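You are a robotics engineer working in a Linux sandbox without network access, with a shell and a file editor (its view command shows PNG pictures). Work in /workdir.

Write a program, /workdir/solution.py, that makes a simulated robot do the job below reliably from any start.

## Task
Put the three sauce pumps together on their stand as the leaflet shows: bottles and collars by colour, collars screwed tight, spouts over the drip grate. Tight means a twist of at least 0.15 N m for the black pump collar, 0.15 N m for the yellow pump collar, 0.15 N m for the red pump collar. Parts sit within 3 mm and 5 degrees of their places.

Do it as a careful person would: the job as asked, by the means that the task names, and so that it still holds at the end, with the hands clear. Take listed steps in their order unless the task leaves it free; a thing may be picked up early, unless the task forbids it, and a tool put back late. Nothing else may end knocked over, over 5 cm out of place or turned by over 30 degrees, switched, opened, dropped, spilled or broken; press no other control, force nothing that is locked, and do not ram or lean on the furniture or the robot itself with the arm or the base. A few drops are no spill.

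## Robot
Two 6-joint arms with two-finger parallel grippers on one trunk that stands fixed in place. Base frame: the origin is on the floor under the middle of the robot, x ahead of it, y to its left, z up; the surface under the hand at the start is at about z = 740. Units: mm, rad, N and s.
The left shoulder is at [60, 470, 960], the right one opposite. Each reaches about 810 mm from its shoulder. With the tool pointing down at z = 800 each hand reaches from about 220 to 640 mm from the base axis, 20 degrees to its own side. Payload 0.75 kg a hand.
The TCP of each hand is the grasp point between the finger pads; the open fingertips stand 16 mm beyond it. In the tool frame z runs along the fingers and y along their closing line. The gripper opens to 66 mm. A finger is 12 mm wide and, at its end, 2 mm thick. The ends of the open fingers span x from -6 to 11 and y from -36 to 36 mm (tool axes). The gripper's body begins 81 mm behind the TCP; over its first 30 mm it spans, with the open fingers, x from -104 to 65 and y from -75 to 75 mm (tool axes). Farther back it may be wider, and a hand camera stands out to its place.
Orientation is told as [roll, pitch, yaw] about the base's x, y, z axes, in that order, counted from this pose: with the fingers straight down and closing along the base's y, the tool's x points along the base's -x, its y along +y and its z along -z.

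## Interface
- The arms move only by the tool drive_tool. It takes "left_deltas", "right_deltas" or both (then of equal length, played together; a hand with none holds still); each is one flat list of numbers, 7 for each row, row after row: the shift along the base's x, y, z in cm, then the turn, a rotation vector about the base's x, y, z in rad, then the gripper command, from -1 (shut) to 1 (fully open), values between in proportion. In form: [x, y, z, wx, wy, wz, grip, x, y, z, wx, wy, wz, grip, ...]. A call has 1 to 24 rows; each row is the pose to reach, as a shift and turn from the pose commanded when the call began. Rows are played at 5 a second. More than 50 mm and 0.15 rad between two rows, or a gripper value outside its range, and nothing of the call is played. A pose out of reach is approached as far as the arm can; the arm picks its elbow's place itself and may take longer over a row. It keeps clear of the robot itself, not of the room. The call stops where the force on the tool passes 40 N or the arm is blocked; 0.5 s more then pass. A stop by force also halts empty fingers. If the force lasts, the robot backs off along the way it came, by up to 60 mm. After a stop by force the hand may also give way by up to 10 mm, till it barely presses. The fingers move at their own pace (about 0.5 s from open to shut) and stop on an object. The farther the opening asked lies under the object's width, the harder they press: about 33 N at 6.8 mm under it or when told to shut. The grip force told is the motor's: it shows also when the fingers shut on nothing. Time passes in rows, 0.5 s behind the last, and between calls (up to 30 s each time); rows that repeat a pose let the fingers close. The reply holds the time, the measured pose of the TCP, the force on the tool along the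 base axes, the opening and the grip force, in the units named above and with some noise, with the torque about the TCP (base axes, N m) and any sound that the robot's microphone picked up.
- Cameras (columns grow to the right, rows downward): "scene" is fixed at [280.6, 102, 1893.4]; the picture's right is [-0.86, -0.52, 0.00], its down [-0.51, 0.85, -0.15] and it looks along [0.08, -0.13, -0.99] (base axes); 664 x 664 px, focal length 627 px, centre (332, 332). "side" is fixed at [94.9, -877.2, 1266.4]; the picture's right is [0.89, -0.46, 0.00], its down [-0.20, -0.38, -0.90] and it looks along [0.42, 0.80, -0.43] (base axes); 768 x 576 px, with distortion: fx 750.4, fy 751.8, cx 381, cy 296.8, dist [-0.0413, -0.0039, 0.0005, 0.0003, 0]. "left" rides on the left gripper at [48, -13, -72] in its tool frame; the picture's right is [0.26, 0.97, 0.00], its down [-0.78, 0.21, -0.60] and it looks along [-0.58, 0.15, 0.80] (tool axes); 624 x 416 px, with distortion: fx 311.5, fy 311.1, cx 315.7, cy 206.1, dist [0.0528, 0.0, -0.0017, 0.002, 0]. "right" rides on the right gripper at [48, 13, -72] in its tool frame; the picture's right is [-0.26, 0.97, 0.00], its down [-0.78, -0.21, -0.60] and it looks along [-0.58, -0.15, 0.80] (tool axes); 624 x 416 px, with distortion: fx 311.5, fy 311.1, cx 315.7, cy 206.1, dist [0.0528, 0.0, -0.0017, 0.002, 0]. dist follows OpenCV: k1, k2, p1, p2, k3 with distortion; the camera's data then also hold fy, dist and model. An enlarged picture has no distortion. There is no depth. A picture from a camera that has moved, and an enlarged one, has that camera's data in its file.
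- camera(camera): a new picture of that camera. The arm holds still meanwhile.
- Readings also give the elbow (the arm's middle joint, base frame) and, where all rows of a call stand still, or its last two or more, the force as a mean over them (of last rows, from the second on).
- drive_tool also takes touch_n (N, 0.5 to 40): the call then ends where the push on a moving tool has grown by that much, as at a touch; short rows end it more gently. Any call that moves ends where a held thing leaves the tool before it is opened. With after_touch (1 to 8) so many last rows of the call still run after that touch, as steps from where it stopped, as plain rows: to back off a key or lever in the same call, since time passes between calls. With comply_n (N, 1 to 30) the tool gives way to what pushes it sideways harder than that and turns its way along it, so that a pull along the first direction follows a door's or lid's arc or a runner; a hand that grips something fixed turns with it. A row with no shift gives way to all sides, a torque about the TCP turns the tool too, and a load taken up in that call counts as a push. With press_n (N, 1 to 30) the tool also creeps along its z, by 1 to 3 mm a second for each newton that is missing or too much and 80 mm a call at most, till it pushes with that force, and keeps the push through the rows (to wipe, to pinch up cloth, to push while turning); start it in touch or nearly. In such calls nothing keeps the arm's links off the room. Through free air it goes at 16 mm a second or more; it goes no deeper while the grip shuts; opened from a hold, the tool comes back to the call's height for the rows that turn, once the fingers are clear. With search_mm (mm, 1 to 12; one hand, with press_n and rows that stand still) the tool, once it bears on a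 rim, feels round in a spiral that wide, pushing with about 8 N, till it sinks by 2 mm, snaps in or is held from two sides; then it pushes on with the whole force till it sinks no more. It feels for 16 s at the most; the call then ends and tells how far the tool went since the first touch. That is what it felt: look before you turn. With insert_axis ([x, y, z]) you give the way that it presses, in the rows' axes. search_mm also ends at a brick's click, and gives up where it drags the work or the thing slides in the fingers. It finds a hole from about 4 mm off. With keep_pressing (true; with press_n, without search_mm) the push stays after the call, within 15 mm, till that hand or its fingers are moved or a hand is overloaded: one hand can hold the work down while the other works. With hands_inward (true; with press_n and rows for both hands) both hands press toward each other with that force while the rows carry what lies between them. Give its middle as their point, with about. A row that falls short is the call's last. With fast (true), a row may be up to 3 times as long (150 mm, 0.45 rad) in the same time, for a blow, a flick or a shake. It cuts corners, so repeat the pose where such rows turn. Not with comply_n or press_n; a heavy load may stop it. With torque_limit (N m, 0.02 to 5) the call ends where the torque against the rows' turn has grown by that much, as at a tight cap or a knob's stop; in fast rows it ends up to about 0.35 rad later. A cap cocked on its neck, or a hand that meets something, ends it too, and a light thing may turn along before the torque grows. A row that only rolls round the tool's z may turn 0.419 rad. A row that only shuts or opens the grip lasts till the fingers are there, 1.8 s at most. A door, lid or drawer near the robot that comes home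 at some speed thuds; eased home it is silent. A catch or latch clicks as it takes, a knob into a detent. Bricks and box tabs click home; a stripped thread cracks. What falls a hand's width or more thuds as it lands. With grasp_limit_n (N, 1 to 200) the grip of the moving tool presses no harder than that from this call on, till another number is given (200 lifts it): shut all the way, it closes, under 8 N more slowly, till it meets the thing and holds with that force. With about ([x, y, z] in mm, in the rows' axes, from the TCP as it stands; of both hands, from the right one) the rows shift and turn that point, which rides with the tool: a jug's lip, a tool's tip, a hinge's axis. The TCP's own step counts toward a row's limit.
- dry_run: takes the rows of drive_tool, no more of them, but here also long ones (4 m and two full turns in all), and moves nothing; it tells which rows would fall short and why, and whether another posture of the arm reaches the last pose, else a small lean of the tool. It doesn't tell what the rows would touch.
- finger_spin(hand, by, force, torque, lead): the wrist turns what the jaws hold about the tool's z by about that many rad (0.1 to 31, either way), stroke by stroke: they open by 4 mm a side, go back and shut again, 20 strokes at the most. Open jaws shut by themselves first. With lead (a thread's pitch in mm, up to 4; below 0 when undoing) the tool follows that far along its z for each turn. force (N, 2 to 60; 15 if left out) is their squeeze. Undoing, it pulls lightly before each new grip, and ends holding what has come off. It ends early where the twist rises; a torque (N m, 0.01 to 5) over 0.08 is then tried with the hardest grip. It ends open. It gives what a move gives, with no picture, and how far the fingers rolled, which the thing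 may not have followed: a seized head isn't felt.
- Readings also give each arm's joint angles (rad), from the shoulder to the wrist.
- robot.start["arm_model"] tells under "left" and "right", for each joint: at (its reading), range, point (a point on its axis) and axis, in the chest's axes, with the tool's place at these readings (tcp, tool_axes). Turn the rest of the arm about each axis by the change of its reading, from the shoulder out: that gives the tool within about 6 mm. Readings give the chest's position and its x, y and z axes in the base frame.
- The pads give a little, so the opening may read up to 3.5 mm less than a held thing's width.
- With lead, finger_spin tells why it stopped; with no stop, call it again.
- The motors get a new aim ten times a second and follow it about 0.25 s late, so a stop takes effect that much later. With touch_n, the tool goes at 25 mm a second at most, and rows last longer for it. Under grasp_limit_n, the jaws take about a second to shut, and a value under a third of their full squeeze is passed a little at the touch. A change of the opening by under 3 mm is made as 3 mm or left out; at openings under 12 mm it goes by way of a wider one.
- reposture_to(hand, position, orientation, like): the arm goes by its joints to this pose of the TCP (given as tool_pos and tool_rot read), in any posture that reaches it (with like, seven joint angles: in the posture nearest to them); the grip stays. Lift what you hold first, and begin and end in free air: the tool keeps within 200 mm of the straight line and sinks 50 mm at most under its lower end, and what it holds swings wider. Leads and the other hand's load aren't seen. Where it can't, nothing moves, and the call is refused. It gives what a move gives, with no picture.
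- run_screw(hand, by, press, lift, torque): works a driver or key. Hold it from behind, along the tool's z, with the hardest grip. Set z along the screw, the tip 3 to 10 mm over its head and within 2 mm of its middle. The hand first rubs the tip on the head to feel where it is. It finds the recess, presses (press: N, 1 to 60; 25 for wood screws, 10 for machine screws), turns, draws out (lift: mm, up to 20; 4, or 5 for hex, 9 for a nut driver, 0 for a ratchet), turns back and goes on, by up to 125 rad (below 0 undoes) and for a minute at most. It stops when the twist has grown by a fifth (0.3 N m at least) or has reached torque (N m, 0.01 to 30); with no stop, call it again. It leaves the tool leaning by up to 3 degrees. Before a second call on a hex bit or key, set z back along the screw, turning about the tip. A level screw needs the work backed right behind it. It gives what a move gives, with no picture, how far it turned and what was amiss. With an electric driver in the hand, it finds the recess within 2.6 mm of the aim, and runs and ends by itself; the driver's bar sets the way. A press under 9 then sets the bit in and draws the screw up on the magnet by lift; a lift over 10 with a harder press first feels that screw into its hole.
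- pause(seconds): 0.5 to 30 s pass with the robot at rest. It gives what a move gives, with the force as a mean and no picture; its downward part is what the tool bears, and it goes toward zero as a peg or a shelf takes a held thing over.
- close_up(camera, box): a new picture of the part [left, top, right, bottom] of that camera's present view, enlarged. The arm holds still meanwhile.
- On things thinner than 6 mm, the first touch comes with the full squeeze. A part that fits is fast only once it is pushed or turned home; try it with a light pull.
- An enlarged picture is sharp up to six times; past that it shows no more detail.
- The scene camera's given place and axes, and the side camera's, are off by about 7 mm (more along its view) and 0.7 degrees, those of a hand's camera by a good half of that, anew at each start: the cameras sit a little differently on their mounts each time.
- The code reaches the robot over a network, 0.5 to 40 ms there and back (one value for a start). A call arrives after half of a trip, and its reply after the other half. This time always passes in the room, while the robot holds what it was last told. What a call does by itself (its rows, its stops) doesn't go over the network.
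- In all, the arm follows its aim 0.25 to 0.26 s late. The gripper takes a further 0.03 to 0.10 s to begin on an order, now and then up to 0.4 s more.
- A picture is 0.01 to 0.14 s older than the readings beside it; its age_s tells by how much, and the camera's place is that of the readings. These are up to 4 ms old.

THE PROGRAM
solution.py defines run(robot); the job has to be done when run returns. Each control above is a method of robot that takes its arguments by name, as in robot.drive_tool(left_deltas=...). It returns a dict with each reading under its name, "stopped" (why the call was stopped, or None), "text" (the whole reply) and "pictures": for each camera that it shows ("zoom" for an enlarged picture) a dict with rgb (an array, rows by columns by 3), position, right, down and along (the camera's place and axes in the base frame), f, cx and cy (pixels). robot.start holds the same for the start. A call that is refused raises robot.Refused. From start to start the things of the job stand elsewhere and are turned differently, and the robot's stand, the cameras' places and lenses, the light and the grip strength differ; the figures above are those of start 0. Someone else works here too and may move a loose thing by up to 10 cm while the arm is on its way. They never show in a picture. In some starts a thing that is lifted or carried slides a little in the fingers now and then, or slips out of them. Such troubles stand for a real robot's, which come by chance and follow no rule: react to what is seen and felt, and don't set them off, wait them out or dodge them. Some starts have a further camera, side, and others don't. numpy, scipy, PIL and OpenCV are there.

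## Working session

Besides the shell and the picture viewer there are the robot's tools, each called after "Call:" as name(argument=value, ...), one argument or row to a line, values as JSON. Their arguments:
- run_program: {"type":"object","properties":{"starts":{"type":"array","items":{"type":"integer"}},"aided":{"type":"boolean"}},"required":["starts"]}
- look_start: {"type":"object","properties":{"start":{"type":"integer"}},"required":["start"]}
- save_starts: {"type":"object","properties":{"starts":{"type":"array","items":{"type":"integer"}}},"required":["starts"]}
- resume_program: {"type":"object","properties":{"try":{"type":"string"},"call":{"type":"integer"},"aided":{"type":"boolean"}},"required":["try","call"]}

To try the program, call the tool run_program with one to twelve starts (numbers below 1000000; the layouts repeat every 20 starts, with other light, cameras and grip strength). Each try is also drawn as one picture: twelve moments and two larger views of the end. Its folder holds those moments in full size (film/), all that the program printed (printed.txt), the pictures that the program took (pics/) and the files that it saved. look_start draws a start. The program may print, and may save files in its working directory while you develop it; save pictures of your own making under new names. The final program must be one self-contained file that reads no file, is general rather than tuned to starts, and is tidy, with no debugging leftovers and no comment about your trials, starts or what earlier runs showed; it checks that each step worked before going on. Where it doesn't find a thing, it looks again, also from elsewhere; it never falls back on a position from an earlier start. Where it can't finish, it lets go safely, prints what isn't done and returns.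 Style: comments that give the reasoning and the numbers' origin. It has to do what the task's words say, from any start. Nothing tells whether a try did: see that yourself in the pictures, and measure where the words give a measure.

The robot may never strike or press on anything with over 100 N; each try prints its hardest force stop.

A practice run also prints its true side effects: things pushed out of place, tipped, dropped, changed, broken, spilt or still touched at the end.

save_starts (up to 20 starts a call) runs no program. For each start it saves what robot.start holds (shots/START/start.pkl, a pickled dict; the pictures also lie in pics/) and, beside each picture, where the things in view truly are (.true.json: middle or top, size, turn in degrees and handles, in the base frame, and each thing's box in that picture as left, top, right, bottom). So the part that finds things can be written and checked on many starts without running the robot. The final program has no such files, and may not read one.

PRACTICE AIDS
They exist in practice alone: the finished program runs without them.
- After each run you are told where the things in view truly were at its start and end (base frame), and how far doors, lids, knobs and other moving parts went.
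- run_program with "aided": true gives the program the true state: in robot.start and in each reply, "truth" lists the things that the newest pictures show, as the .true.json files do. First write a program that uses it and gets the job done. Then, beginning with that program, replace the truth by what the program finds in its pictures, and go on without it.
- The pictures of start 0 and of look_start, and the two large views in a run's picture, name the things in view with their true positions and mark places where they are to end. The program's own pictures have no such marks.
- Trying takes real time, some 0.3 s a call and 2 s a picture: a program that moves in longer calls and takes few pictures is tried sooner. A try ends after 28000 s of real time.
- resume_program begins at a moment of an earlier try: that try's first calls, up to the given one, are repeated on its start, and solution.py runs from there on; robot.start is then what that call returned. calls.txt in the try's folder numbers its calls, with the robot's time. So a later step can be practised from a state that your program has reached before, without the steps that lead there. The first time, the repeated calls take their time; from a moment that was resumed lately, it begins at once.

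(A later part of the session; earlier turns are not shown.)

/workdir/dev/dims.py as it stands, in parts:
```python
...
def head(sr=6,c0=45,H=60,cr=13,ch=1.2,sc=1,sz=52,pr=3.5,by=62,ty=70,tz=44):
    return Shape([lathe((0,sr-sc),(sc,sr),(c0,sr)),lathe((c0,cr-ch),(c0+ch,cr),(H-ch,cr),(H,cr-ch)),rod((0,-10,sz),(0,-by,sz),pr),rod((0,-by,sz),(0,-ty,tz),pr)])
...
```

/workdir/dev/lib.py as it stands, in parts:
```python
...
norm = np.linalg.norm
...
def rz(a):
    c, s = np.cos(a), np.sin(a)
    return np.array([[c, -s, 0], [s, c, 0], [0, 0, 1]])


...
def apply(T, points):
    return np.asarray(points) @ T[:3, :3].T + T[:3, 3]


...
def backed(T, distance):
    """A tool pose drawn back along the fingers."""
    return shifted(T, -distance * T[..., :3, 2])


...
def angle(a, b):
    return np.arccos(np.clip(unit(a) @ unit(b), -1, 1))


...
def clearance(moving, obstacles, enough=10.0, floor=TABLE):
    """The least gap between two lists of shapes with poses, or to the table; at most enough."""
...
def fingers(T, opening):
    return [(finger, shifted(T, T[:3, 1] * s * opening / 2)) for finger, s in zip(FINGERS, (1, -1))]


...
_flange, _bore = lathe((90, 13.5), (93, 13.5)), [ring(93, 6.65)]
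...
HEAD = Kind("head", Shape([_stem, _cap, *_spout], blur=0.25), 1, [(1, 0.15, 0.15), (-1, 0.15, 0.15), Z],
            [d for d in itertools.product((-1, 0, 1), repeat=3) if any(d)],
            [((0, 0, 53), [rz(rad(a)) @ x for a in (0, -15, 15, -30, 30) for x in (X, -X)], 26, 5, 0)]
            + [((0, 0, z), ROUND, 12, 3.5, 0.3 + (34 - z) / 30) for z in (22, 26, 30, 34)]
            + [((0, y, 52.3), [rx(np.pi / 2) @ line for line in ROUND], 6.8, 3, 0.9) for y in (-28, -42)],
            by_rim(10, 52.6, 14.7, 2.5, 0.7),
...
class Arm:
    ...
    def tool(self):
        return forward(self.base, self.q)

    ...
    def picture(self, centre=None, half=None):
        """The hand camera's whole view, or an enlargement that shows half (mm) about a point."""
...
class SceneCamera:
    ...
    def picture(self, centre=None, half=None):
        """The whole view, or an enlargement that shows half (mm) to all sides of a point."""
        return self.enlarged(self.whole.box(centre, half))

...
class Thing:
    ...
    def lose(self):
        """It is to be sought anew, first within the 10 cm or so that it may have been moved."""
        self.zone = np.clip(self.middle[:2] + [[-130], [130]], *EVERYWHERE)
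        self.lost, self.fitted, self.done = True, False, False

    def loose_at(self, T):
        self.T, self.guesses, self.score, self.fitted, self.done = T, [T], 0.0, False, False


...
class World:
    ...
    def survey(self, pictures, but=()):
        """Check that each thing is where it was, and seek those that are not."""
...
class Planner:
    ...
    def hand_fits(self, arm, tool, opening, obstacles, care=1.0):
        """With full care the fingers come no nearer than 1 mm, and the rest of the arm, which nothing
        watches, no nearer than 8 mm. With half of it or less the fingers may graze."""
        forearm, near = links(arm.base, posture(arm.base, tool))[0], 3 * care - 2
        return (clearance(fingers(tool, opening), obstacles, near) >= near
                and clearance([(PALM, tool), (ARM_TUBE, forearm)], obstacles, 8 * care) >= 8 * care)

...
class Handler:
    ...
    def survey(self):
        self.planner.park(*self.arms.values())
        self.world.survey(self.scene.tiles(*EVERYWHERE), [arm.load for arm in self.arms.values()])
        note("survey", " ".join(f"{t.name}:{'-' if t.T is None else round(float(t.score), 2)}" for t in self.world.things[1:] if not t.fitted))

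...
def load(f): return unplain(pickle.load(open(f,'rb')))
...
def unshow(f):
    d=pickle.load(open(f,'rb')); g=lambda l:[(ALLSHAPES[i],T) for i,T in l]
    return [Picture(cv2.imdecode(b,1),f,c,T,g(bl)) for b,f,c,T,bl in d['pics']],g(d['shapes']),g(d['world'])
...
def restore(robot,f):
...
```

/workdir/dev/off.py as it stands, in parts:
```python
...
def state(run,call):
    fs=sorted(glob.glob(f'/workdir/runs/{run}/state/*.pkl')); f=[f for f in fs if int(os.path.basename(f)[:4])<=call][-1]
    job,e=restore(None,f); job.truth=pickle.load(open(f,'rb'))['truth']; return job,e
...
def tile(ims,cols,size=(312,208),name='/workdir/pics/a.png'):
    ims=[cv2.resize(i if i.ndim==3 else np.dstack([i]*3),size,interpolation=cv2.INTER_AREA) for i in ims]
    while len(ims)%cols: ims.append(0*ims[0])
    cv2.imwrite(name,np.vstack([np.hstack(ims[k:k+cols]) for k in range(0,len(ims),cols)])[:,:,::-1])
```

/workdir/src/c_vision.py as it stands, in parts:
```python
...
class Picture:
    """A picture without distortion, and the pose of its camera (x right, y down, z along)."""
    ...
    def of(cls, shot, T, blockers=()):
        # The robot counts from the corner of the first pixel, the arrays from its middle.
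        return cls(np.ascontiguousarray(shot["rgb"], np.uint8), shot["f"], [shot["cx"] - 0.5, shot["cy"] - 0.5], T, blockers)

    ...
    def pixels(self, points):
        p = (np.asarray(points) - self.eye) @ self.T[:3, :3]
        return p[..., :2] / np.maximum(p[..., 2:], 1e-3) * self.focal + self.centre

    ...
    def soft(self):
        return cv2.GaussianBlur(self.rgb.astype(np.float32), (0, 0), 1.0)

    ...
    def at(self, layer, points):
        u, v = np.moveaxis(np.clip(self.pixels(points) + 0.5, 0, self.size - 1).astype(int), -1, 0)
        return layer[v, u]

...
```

View /workdir/pics/a.png

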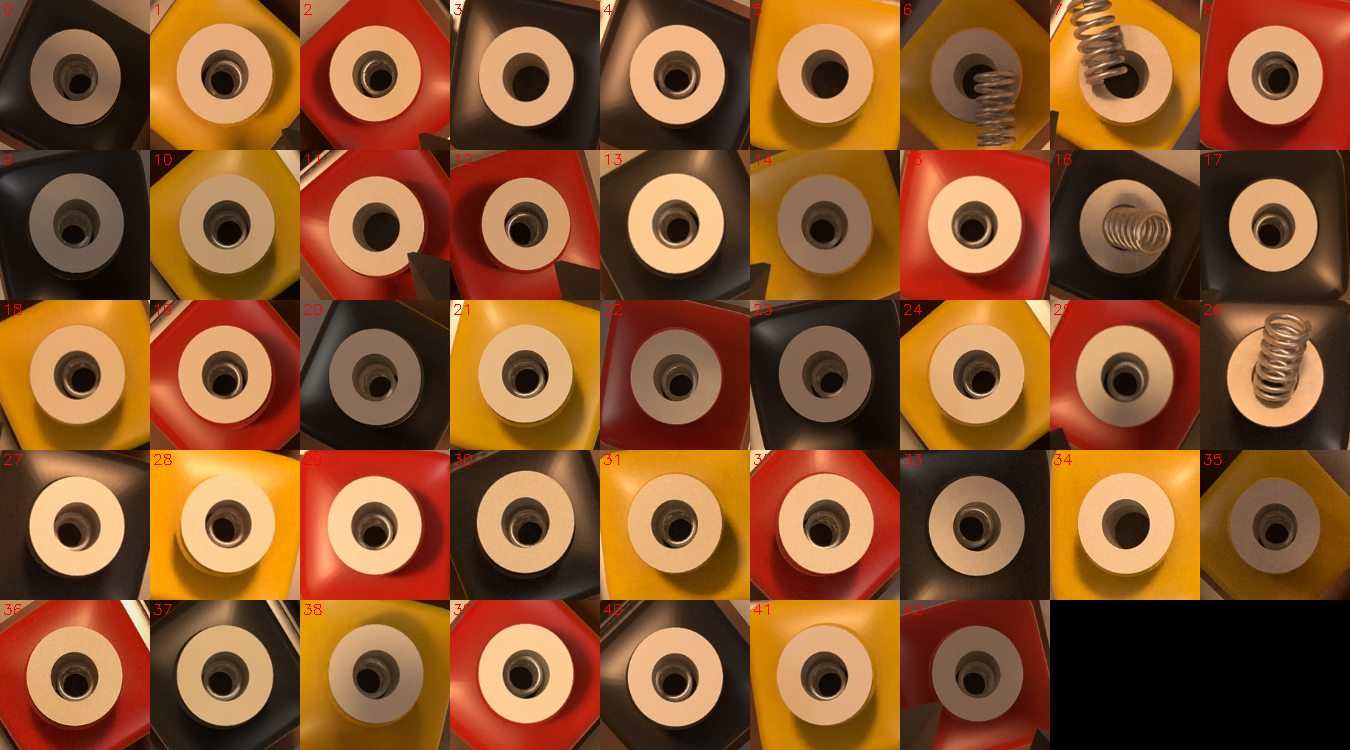

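```bash
cd /workdir; cat > dev/t21.py <<'E'
from off import *
fs=sorted(glob.glob('/workdir/runs/0[56][0-9]*/show/*bore.pkl'))
out=[]
for f in fs:
    pics,shapes,world=unshow(f); picture=pics[0]; T=shapes[0][1]
    mouth=apply(T,Z*93)
    grey = picture.soft.mean(2) + 5
    flange = picture.at(grey, mouth + np.array([rz(a) @ X * 10 for a in np.arange(0, 2 * np.pi, 0.05)]))
    s=np.abs(np.diff(np.log(flange),2)).mean()
    s2=np.sort(np.abs(np.diff(np.log(flange),2)))[-8]
    out.append((s2,s,f[14:26],f[-13:-9]))
for o in sorted(out)[::-1][:16]: print(np.round(o[:2],3),o[2:])
print(len(out))
E
cd dev; python t21.py; grep -n "self.soft" ../src/c_vision.py | head -3
```

```text
[0.39 0.07] ('053_start103', '1187')
[0.31 0.08] ('053_start115', '0908')
[0.24 0.07] ('053_start114', '1244')
[0.23 0.05] ('053_start115', '1082')
[0.23 0.05] ('063_start161', '0849')
[0.23 0.05] ('053_start115', '1028')
[0.21 0.05] ('053_start115', '1003')
[0.2  0.06] ('063_start161', '0828')
[0.2  0.04] ('053_start101', '1048')
[0.2  0.05] ('053_start101', '0980')
[0.18 0.04] ('063_start170', '0654')
[0.18 0.05] ('053_start103', '0962')
[0.16 0.04] ('053_start112', '0901')
[0.15 0.04] ('053_start112', '0796')
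[0.14 0.03] ('053_start112', '0841')
[0.13 0.03] ('063_start165', '0729')
185
81:        r, g, b = np.moveaxis((self.soft[at[..., 1], at[..., 0]] + 4) / self.white, -1, 0)
93:        level = np.log(self.soft + 25)
189:        colours = sum(cv2.remap(self.soft, at + k * sideways, None, cv2.INTER_LINEAR, borderMode=cv2.BORDER_REPLICATE)
```

```bash
cd /workdir; cat > dev/t22.py <<'E'
from off import *
job,e=state('063_start160',1438)
arm=job.arms[e['arm']]; p=job.planner; thing=arm.load
print(arm.tool.round(2), arm.width, thing.name, e['seat'].round(2))
for opening in (20.7,25.7,30.7,34,38,44):
    print(opening,[ (bool(p.hand_fits(arm,backed(arm.tool,b),opening,job.world.shapes(thing))), round(clearance(fingers(backed(arm.tool,b),opening),job.world.shapes(thing),10),1), round(clearance(fingers(backed(arm.tool,b),opening),[(thing.shape,arm.carried)],10),1), round(clearance(fingers(backed(arm.tool,b),opening),[(thing.shape,e['seat'])],10),1)) for b in (0,10,20,45)])
for run in sorted(glob.glob('/workdir/runs/063*')):
    for f in sorted(glob.glob(run+'/state/*_in.pkl')):
        job,e=restore(None,f); arm=job.arms[e['arm']]; p=job.planner; thing=arm.load
        if thing.kind is not HEAD: continue
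        fit_=[int(all(p.hand_fits(arm,backed(arm.tool,b),o,job.world.shapes(thing)) for b in (0,20,45))) for o in np.minimum(arm.width+np.array([30,25,20,15,10]),66)]
        print(run[-8:],f[-11:-7],'w',arm.width,'tilt %.0f'%np.degrees(angle(arm.tool[:3,2],-Z)),'grasp',arm.grasp[:3,3].round(0),'up %.1f'%(arm.carried-e['seat'])[2,3],fit_,
          [round(min(clearance(fingers(backed(arm.tool,b),o),job.world.shapes(thing),10) for b in (0,20,45)),1) for o in (20,26,31,36,41)])
E
cd dev; python t22.py
```

```text
[[  -0.45    0.      0.89  395.62]
 [   0.01    1.      0.   -122.06]
 [  -0.89    0.01   -0.45  887.97]
 [   0.      0.      0.      1.  ]] 10.6 head [[   0.98   -0.19   -0.    399.45]
 [   0.19    0.98   -0.   -119.88]
 [   0.      0.      1.    840.02]
 [   0.      0.      0.      1.  ]]
20.7 [(False, 10, np.float64(-0.6), np.float64(-3.6)), (True, 10, np.float64(0.5), np.float64(-4.4)), (True, 10, np.float64(2.1), np.float64(-3.4)), (True, 10, 10, 10)]
25.7 [(False, 10, np.float64(0.8), np.float64(-3.1)), (True, 10, np.float64(2.0), np.float64(-2.0)), (True, 10, np.float64(2.6), np.float64(-1.2)), (True, 10, 10, 10)]
30.7 [(False, 10, np.float64(2.4), np.float64(-3.1)), (True, 10, np.float64(3.2), np.float64(-1.4)), (True, 10, np.float64(3.6), np.float64(1.1)), (True, 10, 10, 10)]
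34 [(False, 10, np.float64(3.8), np.float64(-3.0)), (True, 10, np.float64(3.7), np.float64(-1.3)), (True, 10, np.float64(5.2), np.float64(2.4)), (True, 10, 10, 10)]
38 [(False, 10, np.float64(5.3), np.float64(-3.1)), (True, 10, np.float64(4.9), np.float64(-1.0)), (True, 10, np.float64(5.5), np.float64(3.6)), (True, 10, 10, 10)]
44 [(False, 10, np.float64(8.0), np.float64(-2.9)), (True, 10, np.float64(7.4), np.float64(-0.7)), (True, 10, np.float64(7.1), np.float64(5.5)), (True, 10, 10, 10)]
start160 1281 w 10.4 tilt 61 grasp [-5. -0. 37.] up 4.3 [1, 1, 1, 1, 1] [np.float64(4.1), np.float64(4.3), np.float64(5.6), np.float64(8.0), 10]
start160 1367 w 10.6 tilt 63 grasp [-4. -1. 39.] up 10.3 [1, 1, 1, 1, 1] [10, 10, 10, 10, 10]
start160 1438 w 10.6 tilt 63 grasp [-4. -1. 33.] up 15.3 [0, 0, 0, 0, 0] [10, 10, 10, 10, 10]
start161 1328 w 10.8 tilt 62 grasp [-13.  -2.  37.] up 5.6 [1, 1, 1, 1, 1] [np.float64(5.2), np.float64(5.2), np.float64(5.2), np.float64(5.2), np.float64(5.5)]
start161 1396 w 10.8 tilt 70 grasp [-11.   2.  30.] up 2.9 [1, 1, 1, 1, 1] [np.float64(1.6), np.float64(1.8), np.float64(4.2), np.float64(6.7), np.float64(8.0)]
start163 1521 w 10.7 tilt 60 grasp [-6.  1. 38.] up 6.7 [1, 1, 1, 1, 1] [np.float64(6.4), np.float64(6.4), np.float64(7.0), np.float64(7.9), 10]
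start163 1599 w 10.7 tilt 70 grasp [-8. -0. 38.] up 2.8 [1, 1, 1, 1, 1] [np.float64(5.0), np.float64(5.1), np.float64(5.7), np.float64(7.9), 10]
start163 1701 w 24.6 tilt 22 grasp [-1.  2. 66.] up -0.1 [1, 1, 1, 1, 1] [10, 10, 10, 10, 10]
start164 1233 w 10.8 tilt 93 grasp [-11.   1.  39.] up 1.2 [1, 1, 1, 1, 1] [np.float64(6.0), np.float64(6.8), np.float64(7.7), np.float64(8.6), 10]
start164 1307 w 10.8 tilt 71 grasp [-12.  -1.  36.] up 9.8 [1, 1, 1, 1, 1] [10, 10, 10, 10, 10]
start164 1523 w 10.8 tilt 61 grasp [ 3.  3. 29.] up 10.9 [1, 1, 1, 1, 1] [np.float64(6.0), np.float64(6.0), np.float64(6.1), np.float64(6.2), np.float64(6.9)]
start165 1431 w 10.8 tilt 79 grasp [-23.   0.  34.] up 0.7 [1, 1, 1, 1, 1] [np.float64(5.7), np.float64(5.8), np.float64(6.0), np.float64(7.4), 10]
start165 1507 w 10.6 tilt 61 grasp [-11.  -5.  37.] up 7.1 [1, 1, 1, 1, 1] [np.float64(6.7), np.float64(7.0), np.float64(7.1), np.float64(7.1), np.float64(7.1)]
start165 1632 w 10.7 tilt 63 grasp [-7.  5. 42.] up 2.8 [1, 1, 1, 1, 1] [np.float64(7.0), np.float64(7.0), np.float64(7.8), np.float64(8.0), np.float64(8.4)]
start166 1025 w 24.4 tilt 10 grasp [-2. -0. 66.] up 6.5 [1, 1, 1, 1, 1] [10, 10, 10, 10, 10]
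start166 1095 w 24.4 tilt 31 grasp [-4.  6. 60.] up 0.3 [1, 1, 1, 1, 1] [10, 10, 10, 10, 10]
start166 1216 w 5.5 tilt 82 grasp [-10. -43.  59.] up -2.1 [1, 1, 1, 1, 1] [10, 10, 10, 10, 10]
start168 1668 w 24.4 tilt 42 grasp [ 1. -3. 64.] up 0.2 [1, 1, 1, 1, 1] [10, 10, 10, 10, 10]
start168 1741 w 10.6 tilt 62 grasp [-6.  1. 39.] up 6.4 [0, 0, 0, 0, 0] [np.float64(8.2), np.float64(8.2), np.float64(8.5), np.float64(9.0), 10]
start168 1824 w 10.6 tilt 78 grasp [-12.   1.  37.] up 0.5 [1, 1, 1, 1, 1] [np.float64(4.1), np.float64(4.2), np.float64(4.5), np.float64(5.6), np.float64(8.1)]
start170 1177 w 24.4 tilt 40 grasp [-2. -2. 64.] up 0.9 [1, 1, 1, 1, 1] [10, 10, 10, 10, 10]
start170 1263 w 10.7 tilt 70 grasp [-9.  3. 39.] up 2.2 [1, 1, 1, 1, 1] [np.float64(5.5), np.float64(5.6), np.float64(5.6), np.float64(7.2), np.float64(9.7)]
start170 1363 w 10.7 tilt 80 grasp [12.  3. 33.] up 0.6 [1, 1, 1, 1, 1] [np.float64(3.3), np.float64(3.5), np.float64(3.8), np.float64(6.1), np.float64(8.6)]
start172 1283 w 10.4 tilt 59 grasp [-10.  -3.  32.] up 6.2 [1, 1, 1, 1, 1] [np.float64(1.1), np.float64(1.1), np.float64(2.6), np.float64(5.1), np.float64(7.0)]
start172 1339 w 10.4 tilt 73 grasp [-13.   3.  36.] up 0.1 [1, 1, 1, 1, 1] [np.float64(2.1), np.float64(2.1), np.float64(2.7), np.float64(5.2), np.float64(7.5)]
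start172 1454 w 5.6 tilt 61 grasp [ 13. -37.  59.] up 15.4 [0, 0, 0, 0, 0] [10, 10, np.float64(9.7), np.float64(7.6), np.float64(5.7)]
start173 1489 w 10.5 tilt 80 grasp [-13.  -0.  36.] up 10.4 [1, 1, 1, 1, 1] [10, 10, 10, 10, np.float64(8.7)]
start173 1574 w 10.5 tilt 81 grasp [-14.   1.  32.] up 2.4 [1, 1, 1, 1, 1] [np.float64(4.6), np.float64(5.0), np.float64(5.4), np.float64(7.0), np.float64(9.5)]
start173 1647 w 10.4 tilt 59 grasp [10.  8. 35.] up 3.1 [1, 1, 1, 1, 1] [np.float64(1.1), np.float64(1.4), np.float64(3.1), np.float64(5.1), np.float64(6.9)]
start175 1081 w 24.4 tilt 21 grasp [-2. -4. 63.] up 0.6 [1, 1, 1, 1, 1] [10, 10, 10, 10, 10]
start175 1155 w 10.6 tilt 61 grasp [-9.  1. 38.] up 8.7 [1, 1, 1, 1, 1] [np.float64(8.6), np.float64(8.6), np.float64(8.6), np.float64(8.7), 10]
start175 1228 w 10.4 tilt 89 grasp [-15.   3.  33.] up 0.0 [1, 1, 1, 1, 1] [np.float64(4.6), np.float64(5.5), np.float64(6.3), np.float64(8.1), np.float64(9.7)]
start179 1255 w 5.5 tilt 94 grasp [-12. -34.  52.] up 5.7 [1, 1, 1, 1, 1] [10, 10, 10, 10, 10]
start179 1334 w 24.4 tilt 50 grasp [-1. -9. 59.] up 0.5 [1, 1, 1, 1, 1] [10, 10, 10, 10, 10]
start179 1455 w 10.6 tilt 81 grasp [12. -2. 32.] up 1.1 [1, 1, 1, 1, 1] [np.float64(3.2), np.float64(3.6), np.float64(5.2), np.float64(7.7), np.float64(9.5)]
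```

```bash
cd /workdir; sed -n '/^def spot/,/^def /p' src/c_vision.py | head -70; grep -n "known\|covered" src/c_vision.py; sed -n '/^class SceneCamera/,/^class /p' src/*.py | head -50; ls runs/063_start160/pics | tail -40 | tr '\n' ' '; sed -n 1440,1463p runs/063_start160/calls.txt | cut -c1-120; cat dev/j1.py | head -80
```

```text
def spot(view, kind, tint, rests, at, half, count):
    """For each rest, the likeliest poses of a kind within half (mm) of a place in a view from
    above, with their scores: its outline is slid over the edges in steps of 2 mm."""
    centre = np.r_[at, TABLE]
    scale = view.scale(centre)
    cells, spare = int(half / 2), int(kind.shape.radius * 0.65) + 6
    grid = np.arange(-cells - spare, cells + spare + 1) * 2.0
    part = view.around(centre, grid[-1])
    u, v = np.clip(np.int_(part.pixels(centre)[:, None] + grid * scale + 0.5), 0, part.size[:, None] - 1)
    worth = np.uint8(250 * np.exp(-0.5 * (np.arange(256) / 4 / scale / 1.6) ** 2))
    # In a tangle of edges anything fits, so part of what fits by chance is taken off.
    maps = [np.int16(m) - 0.6 * cv2.GaussianBlur(m, (0, 0), 3.5) for m in worth[part.nearest[:, v[:, None], u]]]
    off_colour = ~part.tinted(tint, np.stack(np.meshgrid(u, v), -1))
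    if off_colour.mean() > 0.999:
        return []
    if kind.shape.ribbed:
        maps = [250 * part.striped(centre)[v[:, None], u]]
    windows = np.lib.stride_tricks.sliding_window_view(np.int16([*maps, off_colour]), (2 * cells + 1,) * 2, (1, 2))
    origin, found = view.pixels(centre), []

    def cells_of(pixels):
        return np.clip(np.round((pixels - origin) / scale / 2).astype(int) + spare, 0, 2 * spare).T[::-1]

    for rest in rests:
        poses = resting(kind, rest, at, 4.5 / kind.shape.radius)
        best, which = np.full(windows.shape[-2:], -1.0), np.zeros(windows.shape[-2:], int)
        for k, T in enumerate(poses):
            points, along = kind.shape.outline(apply(inverse(T), view.eye), 64 if kind.shape.radius < 100 else 110)
            pixels, ahead = view.pixels(apply(T, [points, points + 0.1 * along]))
            if kind.shape.ribbed:
                middle = view.pixels(apply(T, kind.shape.middle))
                score = sum(weight * windows[(0, *cells_of(middle + size * (pixels - middle)))].mean(0) for size, weight in PROBES.T) / 250
            else:
                bins = direction_bins((ahead - pixels)[:, ::-1] * [1, -1])
                score = windows[(bins, *cells_of(pixels))].sum(0, dtype=np.int16) / (250 * len(points))
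            if tint != "any":
                score -= 0.5 * windows[(BINS, *cells_of(view.pixels(apply(T, kind.shape.core))))].mean(0)
            which[score > best], best = k, np.maximum(best, score)
        rows, columns = np.nonzero(best == cv2.dilate(best, np.ones((7, 7))))
        for k in np.argsort(-best[rows, columns])[:count]:
            T = poses[which[rows[k], columns[k]]]
            middle = apply(T, kind.shape.middle)
            moved = view.on_plane(view.pixels(middle) + 2 * scale * (np.array([columns[k], rows[k]]) - cells), middle)
            found.append((best[rows[k], columns[k]], shifted(T, moved - middle)))
    return found
28:        self.known = []                 # shapes and poses whose own edges are accounted for,
29:        self.covered = []               # and those that account for all edges within them
75:        part.known, part.covered, part.white = self.known, self.covered, self.white
107:        for shape, T in self.known:
118:        for shape, T in self.covered:
344:        covered = cv2.warpPerspective(np.ones(source.shape[:2], np.uint8), H, size, flags=cv2.INTER_NEAREST) > 0
345:        view.rgb[covered] = cv2.warpPerspective(source, H, size, flags=cv2.INTER_CUBIC, borderMode=cv2.BORDER_REPLICATE)[covered]
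class SceneCamera:
    def __init__(self, robot):
        self.robot = robot
        self.whole = Picture.of(robot.start["pictures"]["scene"], told_pose(robot.start["pictures"]["scene"]))

    def enlarged(self, box):
        return Picture.of(self.robot.close_up(camera="scene", box=box)["pictures"]["zoom"], self.whole.T)

    def picture(self, centre=None, half=None):
        """The whole view, or an enlargement that shows half (mm) to all sides of a point."""
        return self.enlarged(self.whole.box(centre, half))

    def tiles(self, low, high):
        """Fourfold enlargements that cover a rectangle of the table."""
        xs, ys = np.meshgrid(*np.linspace(low, high, 30).T)
        pixels = self.whole.pixels(np.column_stack([xs.ravel(), ys.ravel(), np.full(xs.size, TABLE + 30)]))
        size = self.whole.size / 4
        return [self.enlarged(np.r_[cell * size, (cell + 1) * size].tolist())
                for cell in np.unique(pixels[self.whole.inside(pixels)] // size, axis=0)]


def grey(rgb):
    return cv2.normalize(cv2.cvtColor(rgb, cv2.COLOR_RGB2GRAY), None, 0, 255, cv2.NORM_MINMAX)


def find_leaflet(picture):
    """The middle of the densest cluster of corners behind the parts: that is the print."""
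    corners = cv2.goodFeaturesToTrack(grey(picture.rgb), 1500, 0.02, 3).reshape(-1, 2)
    points = picture.on_plane(corners, Z * (TABLE + 100))
    points = points[(points[:, 0] > 600) & (np.abs(points[:, 1]) < 600)]
    if len(points) < 50:
        raise Trouble("the leaflet is not in the scene camera's picture")
    middle = points[np.argmax([(norm(points - p, axis=1) < 130).sum() for p in points])]
    for _ in range(5):
        middle = points[norm(points - middle, axis=1) < 200].mean(0)
    return middle


class Calibration:
917_zoom.json 917_zoom.png 918_zoom.json 918_zoom.png 919_zoom.json 919_zoom.png 920_zoom.json 920_zoom.png 921_zoom.json 921_zoom.png 922_zoom.json 922_zoom.png 923_zoom.json 923_zoom.png 924_zoom.json 924_zoom.png 925_zoom.json 925_zoom.png 926_zoom.json 926_zoom.png 927_zoom.json 927_zoom.png 928_zoom.json 928_zoom.png 930_zoom.json 930_zoom.png 933_zoom.json 933_zoom.png 936_zoom.json 936_zoom.png 949_zoom.json 949_zoom.png 950_zoom.json 950_zoom.png 952_zoom.json 952_zoom.png 956_zoom.json 956_zoom.png 957_zoom.json 957_zoom.png 1440 2097.7 s drive_tool
1441 2099.2 s drive_tool
1442 2099.2 s close_up
1443 2102.6 s drive_tool
1444 2102.6 s close_up
1445 2104.0 s pause
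1446 2105.0 s pause
1447 2110.5 s drive_tool
1448 2112.2 s drive_tool
1449 2112.2 s close_up
1450 2112.3 s close_up
1451 2112.3 s close_up
1452 2112.3 s close_up
1453 2112.3 s close_up
1454 2112.3 s close_up
1455 2112.4 s close_up
1456 2112.4 s close_up
1457 2112.4 s close_up
1458 2112.4 s close_up
1459 2112.5 s close_up
1460 2112.5 s close_up
1461 2112.5 s close_up
1462 2125.6 s reposture_to
1463 2130.5 s drive_tool
_note2=note; _troubles=[]; CAP_CALLS=2150
def note(*w):
    _note2(*w)
    if w and w[0]=='TROUBLE':
        _troubles.append(str(w[2]))
        if not isinstance(w[2],Trouble) or len(_troubles)>22 or _troubles[-7:].count(str(w[2]))>5: raise KeyboardInterrupt
    if _robot and _robot.n>CAP_CALLS: raise KeyboardInterrupt
def run(robot):
    global CAP_CALLS
    job,_=begin(robot)
    try: job.do()
    except (Trouble,KeyboardInterrupt) as t: _note2('GIVEUP',t)
    CAP_CALLS=1e9
    job.leave(); note('END',[(k.name,p) for k,p in job.open_steps()]); verdict(job)
```

```bash
cd /workdir; sed -n 86,126p src/c_vision.py; cat runs/063_start160/pics/1449_zoom.json; ls runs/063_start160/pics | grep -E "^14[45]" | tr '\n' ' '; sed -n '/def of/,/^    def /p' src/c_vision.py; cat > dev/t23.py <<'E'
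from off import *
import json,time
from PIL import Image
def tiles(run,job,a,b):
    out=[]
    for n in range(a,b+1):
        f=f'/workdir/runs/{run}/pics/{n:03d}_zoom'
        if not os.path.exists(f+'.json'): continue
        d=json.load(open(f+'.json')); d['rgb']=np.array(Image.open(f+'.png').convert('RGB'))
        out.append(Picture.of(d,job.scene.whole.T))
    return out
if __name__=='__main__':
    job,e=state('063_start160',1438); w=job.world
    arm=job.arms[e['arm']]; head=arm.load; head.loose_at(arm.carried); arm.load=None; head.lose()
    ps=tiles('063_start160',job,1449,1461); print(len(ps))
    t=time.time(); w.survey(ps,[None,None]); print(time.time()-t, head.middle, head.score, head.T[:3,2])
    v=w.view; c=v.pixels(np.array([358,-135,773.])).astype(int)
    cv2.imwrite('/workdir/pics/a.png',cv2.resize(v.rgb[max(c[1]-200,0):c[1]+200,max(c[0]-200,0):c[0]+200,::-1],None,fx=2,fy=2))
E
cd dev; python t23.py
```

```text
        return cv2.GaussianBlur(self.rgb.astype(np.float32), (0, 0), 1.0)

    def edges(self):
        """Strength (in units of the grain) and direction of the steepest change of colour.
        The logarithm makes edges in shadow count as much as those in the light, and taking
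        off the surroundings' mean leaves out soft shadows and the wood's figure."""
        level = np.log(self.soft + 25)
        gx, gy = cv2.Sobel(level, -1, 1, 0, scale=1 / 8), cv2.Sobel(level, -1, 0, 1, scale=1 / 8)
        xx, yy, xy = (cv2.transform(a * b, np.full((1, 3), 1 / 3)) for a, b in ((gx, gx), (gy, gy), (gx, gy)))
        strength = np.sqrt((xx + yy) / 2 + np.hypot((xx - yy) / 2, xy))
        grain = 1.4 * np.percentile(strength[::3, ::3], 25) + 0.001
        strength = np.maximum(strength - 0.7 * cv2.GaussianBlur(strength, (0, 0), 2.5), 0) / grain
        return strength, np.arctan2(2 * xy, xx - yy) / 2

    def nearest(self):
        """For each direction, how many quarter pixels it is to the next such edge."""
        strength, turn = self.edges
        parts = [np.int16(np.minimum(strength, 200) * 100 * f(turn)) for f in (np.cos, np.sin)]
        thin = cv2.Canny(*parts, 130, 260, L2gradient=True) > 0
        for shape, T in self.known:
            middle = apply(T, shape.middle)
            if self.inside(self.pixels(middle), -shape.radius * self.scale(middle)):
                points, normals = self.outline(shape, T, count=int(25 * shape.radius))
                wide = 1.3 * self.scale(middle)
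                u, v = np.clip(self.pixels(points)[:, None, None] + 0.5 + normals[:, None, None] * np.arange(-wide, wide, 0.7)[:, None]
                               + normals[:, None, None, ::-1] * [1, -1] * np.linspace(-wide, wide, 5)[:, None, None],
                               0, self.size - 1).astype(int).T
                along = np.abs(np.cos(turn[v, u]) * normals[:, 0] + np.sin(turn[v, u]) * normals[:, 1]) > 0.9
                thin[v[along], u[along]] = False
        cover = np.zeros(thin.shape, np.uint8)
        for shape, T in self.covered:
            for hull in shape.hulls:
                rim = cv2.convexHull(np.int32(self.pixels(apply(T, hull.points)) + 0.5))
                cv2.polylines(cv2.fillConvexPoly(cover, rim, 1), [rim], True, 1, int(2 * self.scale(T[:3, 3])) + 1)
        thin &= cover == 0
        lower = np.floor(turn * (BINS / np.pi)).astype(np.int8) % BINS
        return np.array([cv2.convertScaleAbs(cv2.distanceTransform(
            np.uint8(~(thin & ((lower == k) | (lower == (k - 1) % BINS)))), cv2.DIST_L2, 3), alpha=4) for k in range(BINS)])

1443_zoom.json 1443_zoom.png 1458_zoom.json 1458_zoom.png 145_zoom.json 145_zoom.png     def of(cls, shot, T, blockers=()):
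        # The robot counts from the corner of the first pixel, the arrays from its middle.
        return cls(np.ascontiguousarray(shot["rgb"], np.uint8), shot["f"], [shot["cx"] - 0.5, shot["cy"] - 0.5], T, blockers)

    @property
    def eye(self):
    def offsets(self, pixels, normals, reach):
        """How far along each normal the most telling edge within reach lies, and how clear it is."""
        steps = np.arange(-np.ceil(reach) - 2, np.ceil(reach) + 3)
        at = (pixels[:, None] + normals[:, None] * steps[:, None]).astype(np.float32)
        sideways = (normals[:, None, ::-1] * [1.5, -1.5]).astype(np.float32)
        colours = sum(cv2.remap(self.soft, at + k * sideways, None, cv2.INTER_LINEAR, borderMode=cv2.BORDER_REPLICATE)
                      for k in (-1, 0, 1))
        change = norm(colours[:, 2:] - colours[:, :-2], axis=-1)
        strength, turn = (cv2.remap(layer, at[:, 2:-2], None, cv2.INTER_NEAREST) for layer in self.edges)
        agree = np.abs(np.cos(turn) * normals[:, :1] + np.sin(turn) * normals[:, 1:]) > 0.88
        tops = (change[:, 1:-1] >= change[:, 2:]) & (change[:, 1:-1] > change[:, :-2]) & agree & (strength > 0.7)
        clear = tops * strength / (strength + 1.5)
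        exact = steps[2:-2] + peak(change[:, :-2], change[:, 1:-1], change[:, 2:])
        best = np.arange(len(pixels)), (clear * np.exp(-2 * np.minimum((exact / reach) ** 2, 20))).argmax(1)
        return np.where(clear[best] > 0, exact[best], 0), clear[best]


def hidden(points, eye, others):
    """Which points these shapes hide from the eye, with a margin for their own uncertainty."""
    sight, behind = unit(points - eye), np.zeros(len(points), bool)
    for shape, T in others:
        near = ~behind & (norm(np.cross(sight, apply(T, shape.middle) - eye), axis=1) < shape.radius)
        if near.any():
            back = inverse(T)
            behind[near] = shape.hides(apply(back, eye), apply(back, points[near] - 2 * sight[near]), 0.5)
    return behind


def peak(before, at, after):
    """Where a parabola through three neighbouring values has its top."""
    return 0.5 * (before - after) / np.minimum(before - 2 * at + after, -1e-9)


def told_pose(shot):
    """The camera's pose as the robot tells it."""
    u, _, vt = np.linalg.svd(np.column_stack([shot["right"], shot["down"], shot["along"]]))
    return pose(shot["position"], u @ vt)


def freedom(shift, turn, axes=np.eye(3)):
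    """The spread of a pose: so many mm along, and so many rad about, each of these axes."""
    spread = np.zeros((6, 6))
    spread[:3, :3], spread[3:, 3:] = axes * shift, axes * turn
    return spread


def looseness(kind, T, shift, swing, most=0.2):
    """The spread of a thing's pose: so many mm of shift, and about each of its axes a turn that
    moves its far corners by swing (mm). A round thing's turn about its own axis does not show."""
    spread = freedom(shift, 0)
    spread[3:, 3:] = T[:3, :3] * np.minimum(swing / kind.shape.levers, most) * [1, 1, bool(kind.symmetry)]
    return spread


def stepped(shape, T, step):
    """T shifted, and turned about the shape's middle."""
    middle, R = apply(T, shape.middle), rotation(step[3:])
    return pose(middle + step[:3] + R @ (T[:3, 3] - middle), R @ T[:3, :3])


def direction_bins(normals):
    return np.round(np.arctan2(normals[:, 1], normals[:, 0]) * (BINS / np.pi)).astype(int) % BINS


def search(shape, T, pictures, spread, others=()):
    """A swarm of poses about T closes in on the one whose outline lies best on the edges,
    while the distance at which an edge still counts shrinks. It is given in units of the spread."""
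    chance = np.random.default_rng(1)
    middle = apply(T, shape.middle)
    width = max(norm(spread[:3], axis=1).max(), 0.6 * (norm(T[:3, :3].T @ spread[3:], axis=1) * shape.levers).max())
    swarm, lead = chance.normal(size=(700, 6)), np.zeros(6)
    swarm[0] = 0
    for generation, slack in enumerate(np.geomspace(max(width / 3, 0.8), 0.5, 9)):
        if generation % 3 == 0:
            best = stepped(shape, T, spread @ lead)
            views = [(picture, *picture.outline(shape, best, others, 110)) for picture in pictures]
            unturn = T @ inverse(best)
        steps = swarm @ spread.T
        turns = Rotation.from_rotvec(steps[:, 3:]).as_matrix()
        total, counted = 0, 1e-9
        for picture, points, normals in views:
            rim, middles = (apply(unturn, points) - middle) @ turns.transpose(0, 2, 1), middle + steps[:, None, :3]
            if shape.ribbed:
                total = total + sum(3 * weight * picture.at(picture.striped(middle), middles + size * rim[:, ::3]).sum(1)
                                    for size, weight in PROBES.T)
            else:
                at = np.clip(picture.pixels(middles + rim) + 0.5, 0, picture.size - 1).astype(int)
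                worth = np.exp(-0.5 * (np.arange(256) / 4 / min(np.hypot(slack * picture.scale(middle), 0.8), 25)) ** 2)
                total = total + worth[picture.nearest[direction_bins(normals), at[..., 1], at[..., 0]]].sum(1)
            counted += len(points)
        leaders = swarm[np.argsort(0.004 * (swarm**2).sum(1) - total / counted)[:30]]
        lead = leaders[0]
        a, b, c = leaders[np.int_(30 * chance.random((3, 260)) ** 1.5)]
        swarm = np.vstack([leaders, a + 0.6 * (b - c) * chance.random((260, 1))
                           + chance.normal(size=(260, 6)) * chance.random((260, 1)) * 2 * slack / width])
    return lead


def polish(shape, origin, pictures, spread, others=(), reaches=(1.5, 1.0, 0.7, 0.5, 0.4), doubt=0.0, lead=np.zeros(6)):
    """Least squares on the edges' exact places. Each picture but the first may be off sideways by
    about doubt (mm), and is moved to agree."""
    T, x = stepped(shape, origin, spread @ lead), np.r_[lead, np.zeros(2 * len(pictures))]
    for reach in reaches:
        middle = apply(T, shape.middle)
        normal, right = np.eye(len(x)), -x
        for k, picture in enumerate(pictures):
            points, normals = picture.outline(shape, T, others, 400)
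            if len(points) < 12:
                continue
            scale = picture.scale(middle)
            pixels, window = picture.pixels(points), np.hypot(reach * scale, 1.5)
            offsets, clear = picture.offsets(pixels, normals, window)
            slope = np.column_stack([((picture.pixels(points + 0.01 * d) - pixels) * normals).sum(1) for d in np.eye(3)]) * 100
            J = np.zeros((len(points), len(x)))
            J[:, :6] = np.hstack([slope, np.cross(points - middle, slope)]) @ spread
            J[:, 6 + 2 * k:8 + 2 * k] = -doubt * (k > 0) * slope @ picture.T[:3, :2]
            close = 1 / (1 + (2 * offsets / window) ** 2) ** 2
            # Neighbouring points err together: a picture counts as 30 independent ones,
            # each good to a third of a pixel and to the shape's own blur.
            weight = clear * close * (30 / 400) / (0.33**2 + (shape.blur * scale) ** 2)
            normal, right = normal + J.T @ (J * weight[:, None]), right + J.T @ (weight * offsets)
        step = np.linalg.solve(normal, right)
        x = x + step
        T = stepped(shape, origin, spread @ x[:6])
        for picture, off in zip(pictures, step[6:].reshape(-1, 2)):
            picture.move(pose(picture.T[:3, :2] @ off * doubt))
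    return T


def fit(shape, T, pictures, spread, others=()):
    """The pose near T in which the shape best fits the pictures."""
    reach = shape.radius + 2 * norm(spread[:3], axis=1).max() + 8
    pictures = [picture.around(apply(T, shape.middle), reach) for picture in pictures]
    lead = search(shape, T, pictures, spread, others)
    return stepped(shape, T, spread @ lead) if shape.ribbed else polish(shape, T, pictures, spread, others, lead=lead)


def matched(kind, guess, pictures, spread, others):
    """The pose of a loose thing near a guess, and how well it fits close pictures; the worst of
    them counts most. A coil is found by its stripes, and then exactly by its edges. These are so
    fine that each picture may shift it a little, for two postures of the arm disagree by up to 4 mm."""
    shapes, T = [kind.shape] * kind.shape.ribbed + [kind.landmark], guess
    for k, shape in enumerate(shapes):
        T = fit(shape, T, pictures, spread * 0.4**k, others)
    poses = [fit(kind.landmark, T, [picture], freedom(1.2, 0.001), others) if kind.shape.ribbed and pictures[1:] else T for picture in pictures]
    scores = [np.mean([picture.evidence(shape, own, others) for shape in shapes]) for picture, own in zip(pictures, poses)]
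    return (np.mean(scores) + min(scores)) / 2, T


def from_above(pictures, low, high, scale):
    """What pictures from one eye show of a rectangle of the table, as one picture looking
    straight down, in which a flat thing has the same size everywhere."""
    eye, size = pictures[0].eye, np.int_(np.subtract(high, low)[::-1] * scale)
    view = Picture(np.zeros((size[1], size[0], 3), np.uint8), scale * (eye[2] - TABLE), scale * (high - eye[:2])[::-1],
                   pose(eye, frame(-Z, -Y)), pictures[0].blockers)
    for picture in pictures:
        corners = np.float32([[0, 0], [1, 0], [1, 1], [0, 1]]) * picture.size * 0.2 + picture.size * 0.4
        H = cv2.getPerspectiveTransform(np.float32(corners), np.float32(view.pixels(eye + picture.rays(corners))))
        shrink = picture.scale(np.r_[np.add(low, high) / 2, TABLE]) / scale
        source = cv2.GaussianBlur(picture.rgb, (0, 0), 0.4 * shrink) if shrink > 1.5 else picture.rgb
        covered = cv2.warpPerspective(np.ones(source.shape[:2], np.uint8), H, size, flags=cv2.INTER_NEAREST) > 0
        view.rgb[covered] = cv2.warpPerspective(source, H, size, flags=cv2.INTER_CUBIC, borderMode=cv2.BORDER_REPLICATE)[covered]
    colours = view.rgb[::5, ::5].reshape(-1, 3)
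    view.white = np.median(colours[colours[:, 2] >= np.percentile(colours[colours[:, 0] > 0, 2], 65)], 0) + 4.0
    return view


def resting(kind, up, at, step, all_round=False):
    """The kind's poses on the table with its middle at a place, turned in steps of this angle
    (all round, or until they look the same again)."""
    R = frame(up, Y if abs(unit(up)[1]) < 0.9 else X).T
    middle = np.r_[at, TABLE - ((kind.shape.corners - kind.shape.middle) @ R[2]).min()]
    period = 2 * np.pi / (kind.symmetry or 1e9) if abs(R[2, 2]) > 0.999 and not all_round else 2 * np.pi
    return [pose(middle - rz(yaw) @ R @ kind.shape.middle, rz(yaw) @ R)
            for yaw in np.linspace(0, period, 1 + int(period / step), endpoint=False)]


def spot(view, kind, tint, rests, at, half, count):
    """For each rest, the likeliest poses of a kind within half (mm) of a place in a view from
    above, with their scores: its outline is slid over the edges in steps of 2 mm."""
    centre = np.r_[at, TABLE]
    scale = view.scale(centre)
    cells, spare = int(half / 2), int(kind.shape.radius * 0.65) + 6
    grid = np.arange(-cells - spare, cells + spare + 1) * 2.0
    part = view.around(centre, grid[-1])
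    u, v = np.clip(np.int_(part.pixels(centre)[:, None] + grid * scale + 0.5), 0, part.size[:, None] - 1)
    worth = np.uint8(250 * np.exp(-0.5 * (np.arange(256) / 4 / scale / 1.6) ** 2))
    # In a tangle of edges anything fits, so part of what fits by chance is taken off.
    maps = [np.int16(m) - 0.6 * cv2.GaussianBlur(m, (0, 0), 3.5) for m in worth[part.nearest[:, v[:, None], u]]]
    off_colour = ~part.tinted(tint, np.stack(np.meshgrid(u, v), -1))
    if off_colour.mean() > 0.999:
        return []
    if kind.shape.ribbed:
        maps = [250 * part.striped(centre)[v[:, None], u]]
    windows = np.lib.stride_tricks.sliding_window_view(np.int16([*maps, off_colour]), (2 * cells + 1,) * 2, (1, 2))
    origin, found = view.pixels(centre), []

    def cells_of(pixels):
2cat: runs/063_start160/pics/1449_zoom.json: No such file or directory
Traceback (most recent call last):
  File "/workdir/dev/t23.py", line 16, in <module>
    t=time.time(); w.survey(ps,[None,None]); print(time.time()-t, head.middle, head.score, head.T[:3,2])
                   ~~~~~~~~^^^^^^^^^^^^^^^^
  File "/workdir/dev/lib.py", line 1625, in survey
    self.follow_stand(views)
    ~~~~~~~~~~~~~~~~~^^^^^^^
  File "/workdir/dev/lib.py", line 1646, in follow_stand
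    raise Trouble("the stand is not in sight")
lib.Trouble: the stand is not in sight
```

View /workdir/pics/a.png

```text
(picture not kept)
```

```bash
cd /workdir; ls runs/063_start160/pics/*.json | sed 's/.*\///' | sort -n | awk -F_ '$1>1420' | tr '\n' ' '; cat runs/063_start160/pics/1458_zoom.json | head -c 600; echo; cat >> dev/t21.py <<'E'
o=sorted(out)[::-1]
ims=[]
for k,(s2,s,r,c) in enumerate(o[14:50]):
    pics,shapes,world=unshow(f'/workdir/runs/{r}/show/{c}_bore.pkl'); picture=pics[0]; mouth=apply(shapes[0][1],Z*93)
    c=picture.pixels(mouth).astype(int); h=int(norm(picture.pixels(mouth+X*22)-picture.pixels(mouth)))
    im=picture.rgb[max(c[1]-h,0):c[1]+h,max(c[0]-h,0):c[0]+h].copy(); im=cv2.resize(im,(130,130)); cv2.putText(im,'%.3f %.3f'%(s2,s),(2,14),0,0.5,(0,255,0),1); ims.append(im)
tile(ims,9,(130,130),'/workdir/pics/b.png')
E
cd dev; python t21.py | tail -1
```

```text
1427_zoom.json 1429_zoom.json 1433_zoom.json 1436_zoom.json 1439_zoom.json 1443_zoom.json 1458_zoom.json 1460_zoom.json 1463_zoom.json 1465_zoom.json 1476_zoom.json 1479_zoom.json 1481_zoom.json 1486_zoom.json 1488_zoom.json 1499_zoom.json 1501_zoom.json 1505_zoom.json 1507_zoom.json 1512_zoom.json 1513_zoom.json 1514_zoom.json 1515_zoom.json 1516_zoom.json 1517_zoom.json 1518_zoom.json 1519_zoom.json 1520_zoom.json 1521_zoom.json 1522_zoom.json 1523_zoom.json 1524_zoom.json 1527_zoom.json 1530_zoom.json 1532_zoom.json 1538_zoom.json 1539_zoom.json 1540_zoom.json 1541_zoom.json 1542_zoom.json 1543_zoom.json 1544_zoom.json 1545_zoom.json 1546_zoom.json 1547_zoom.json 1548_zoom.json 1549_zoom.json 1550_zoom.json 1553_zoom.json 1556_zoom.json 1558_zoom.json 1562_zoom.json 1563_zoom.json 1564_zoom.json 1565_zoom.json 1566_zoom.json 1567_zoom.json 1568_zoom.json 1569_zoom.json 1570_zoom.json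 1571_zoom.json 1572_zoom.json 1573_zoom.json 1574_zoom.json 1576_zoom.json 1580_zoom.json 1583_zoom.json 1587_zoom.json 1588_zoom.json 1589_zoom.json 1590_zoom.json 1591_zoom.json 1592_zoom.json 1593_zoom.json 1594_zoom.json 1595_zoom.json 1596_zoom.json 1597_zoom.json 1598_zoom.json 1599_zoom.json 1602_zoom.json 1605_zoom.json 1608_zoom.json 1612_zoom.json 1613_zoom.json 1614_zoom.json 1615_zoom.json 1616_zoom.json 1617_zoom.json 1618_zoom.json 1619_zoom.json 1620_zoom.json 1621_zoom.json 1622_zoom.json 1623_zoom.json 1624_zoom.json 1627_zoom.json 1629_zoom.json 1631_zoom.json 1636_zoom.json 1637_zoom.json 1638_zoom.json 1639_zoom.json 1640_zoom.json 1641_zoom.json 1642_zoom.json 1643_zoom.json 1644_zoom.json 1645_zoom.json 1646_zoom.json 1647_zoom.json 1648_zoom.json 1651_zoom.json 1653_zoom.json 1655_zoom.json 1659_scene.json {"position": [214.0, 258.0, 1851.1], "right": [-0.8847, -0.4662, 0.0], "down": [-0.4456, 0.8457, -0.2936], "along": [0.1369, -0.2597, -0.9559], "f": 3792.0, "cx": 404.6, "cy": 526.6, "age_s": 0.093}
185
```

View /workdir/pics/b.png

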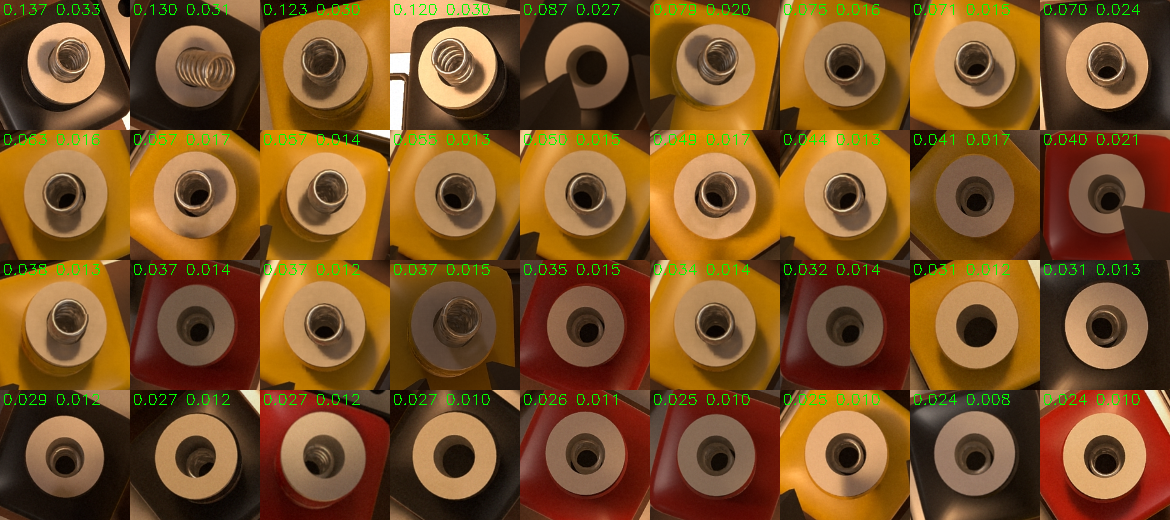

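```bash
cd /workdir/dev; sed -i 's/1449,1461/1512,1524/' t23.py; python t23.py
```

```text
13
11.635268449783325 [ 492.32 -168.48  799.77] 0.25545279319746367 [-0.78 -0.24 -0.58]
```

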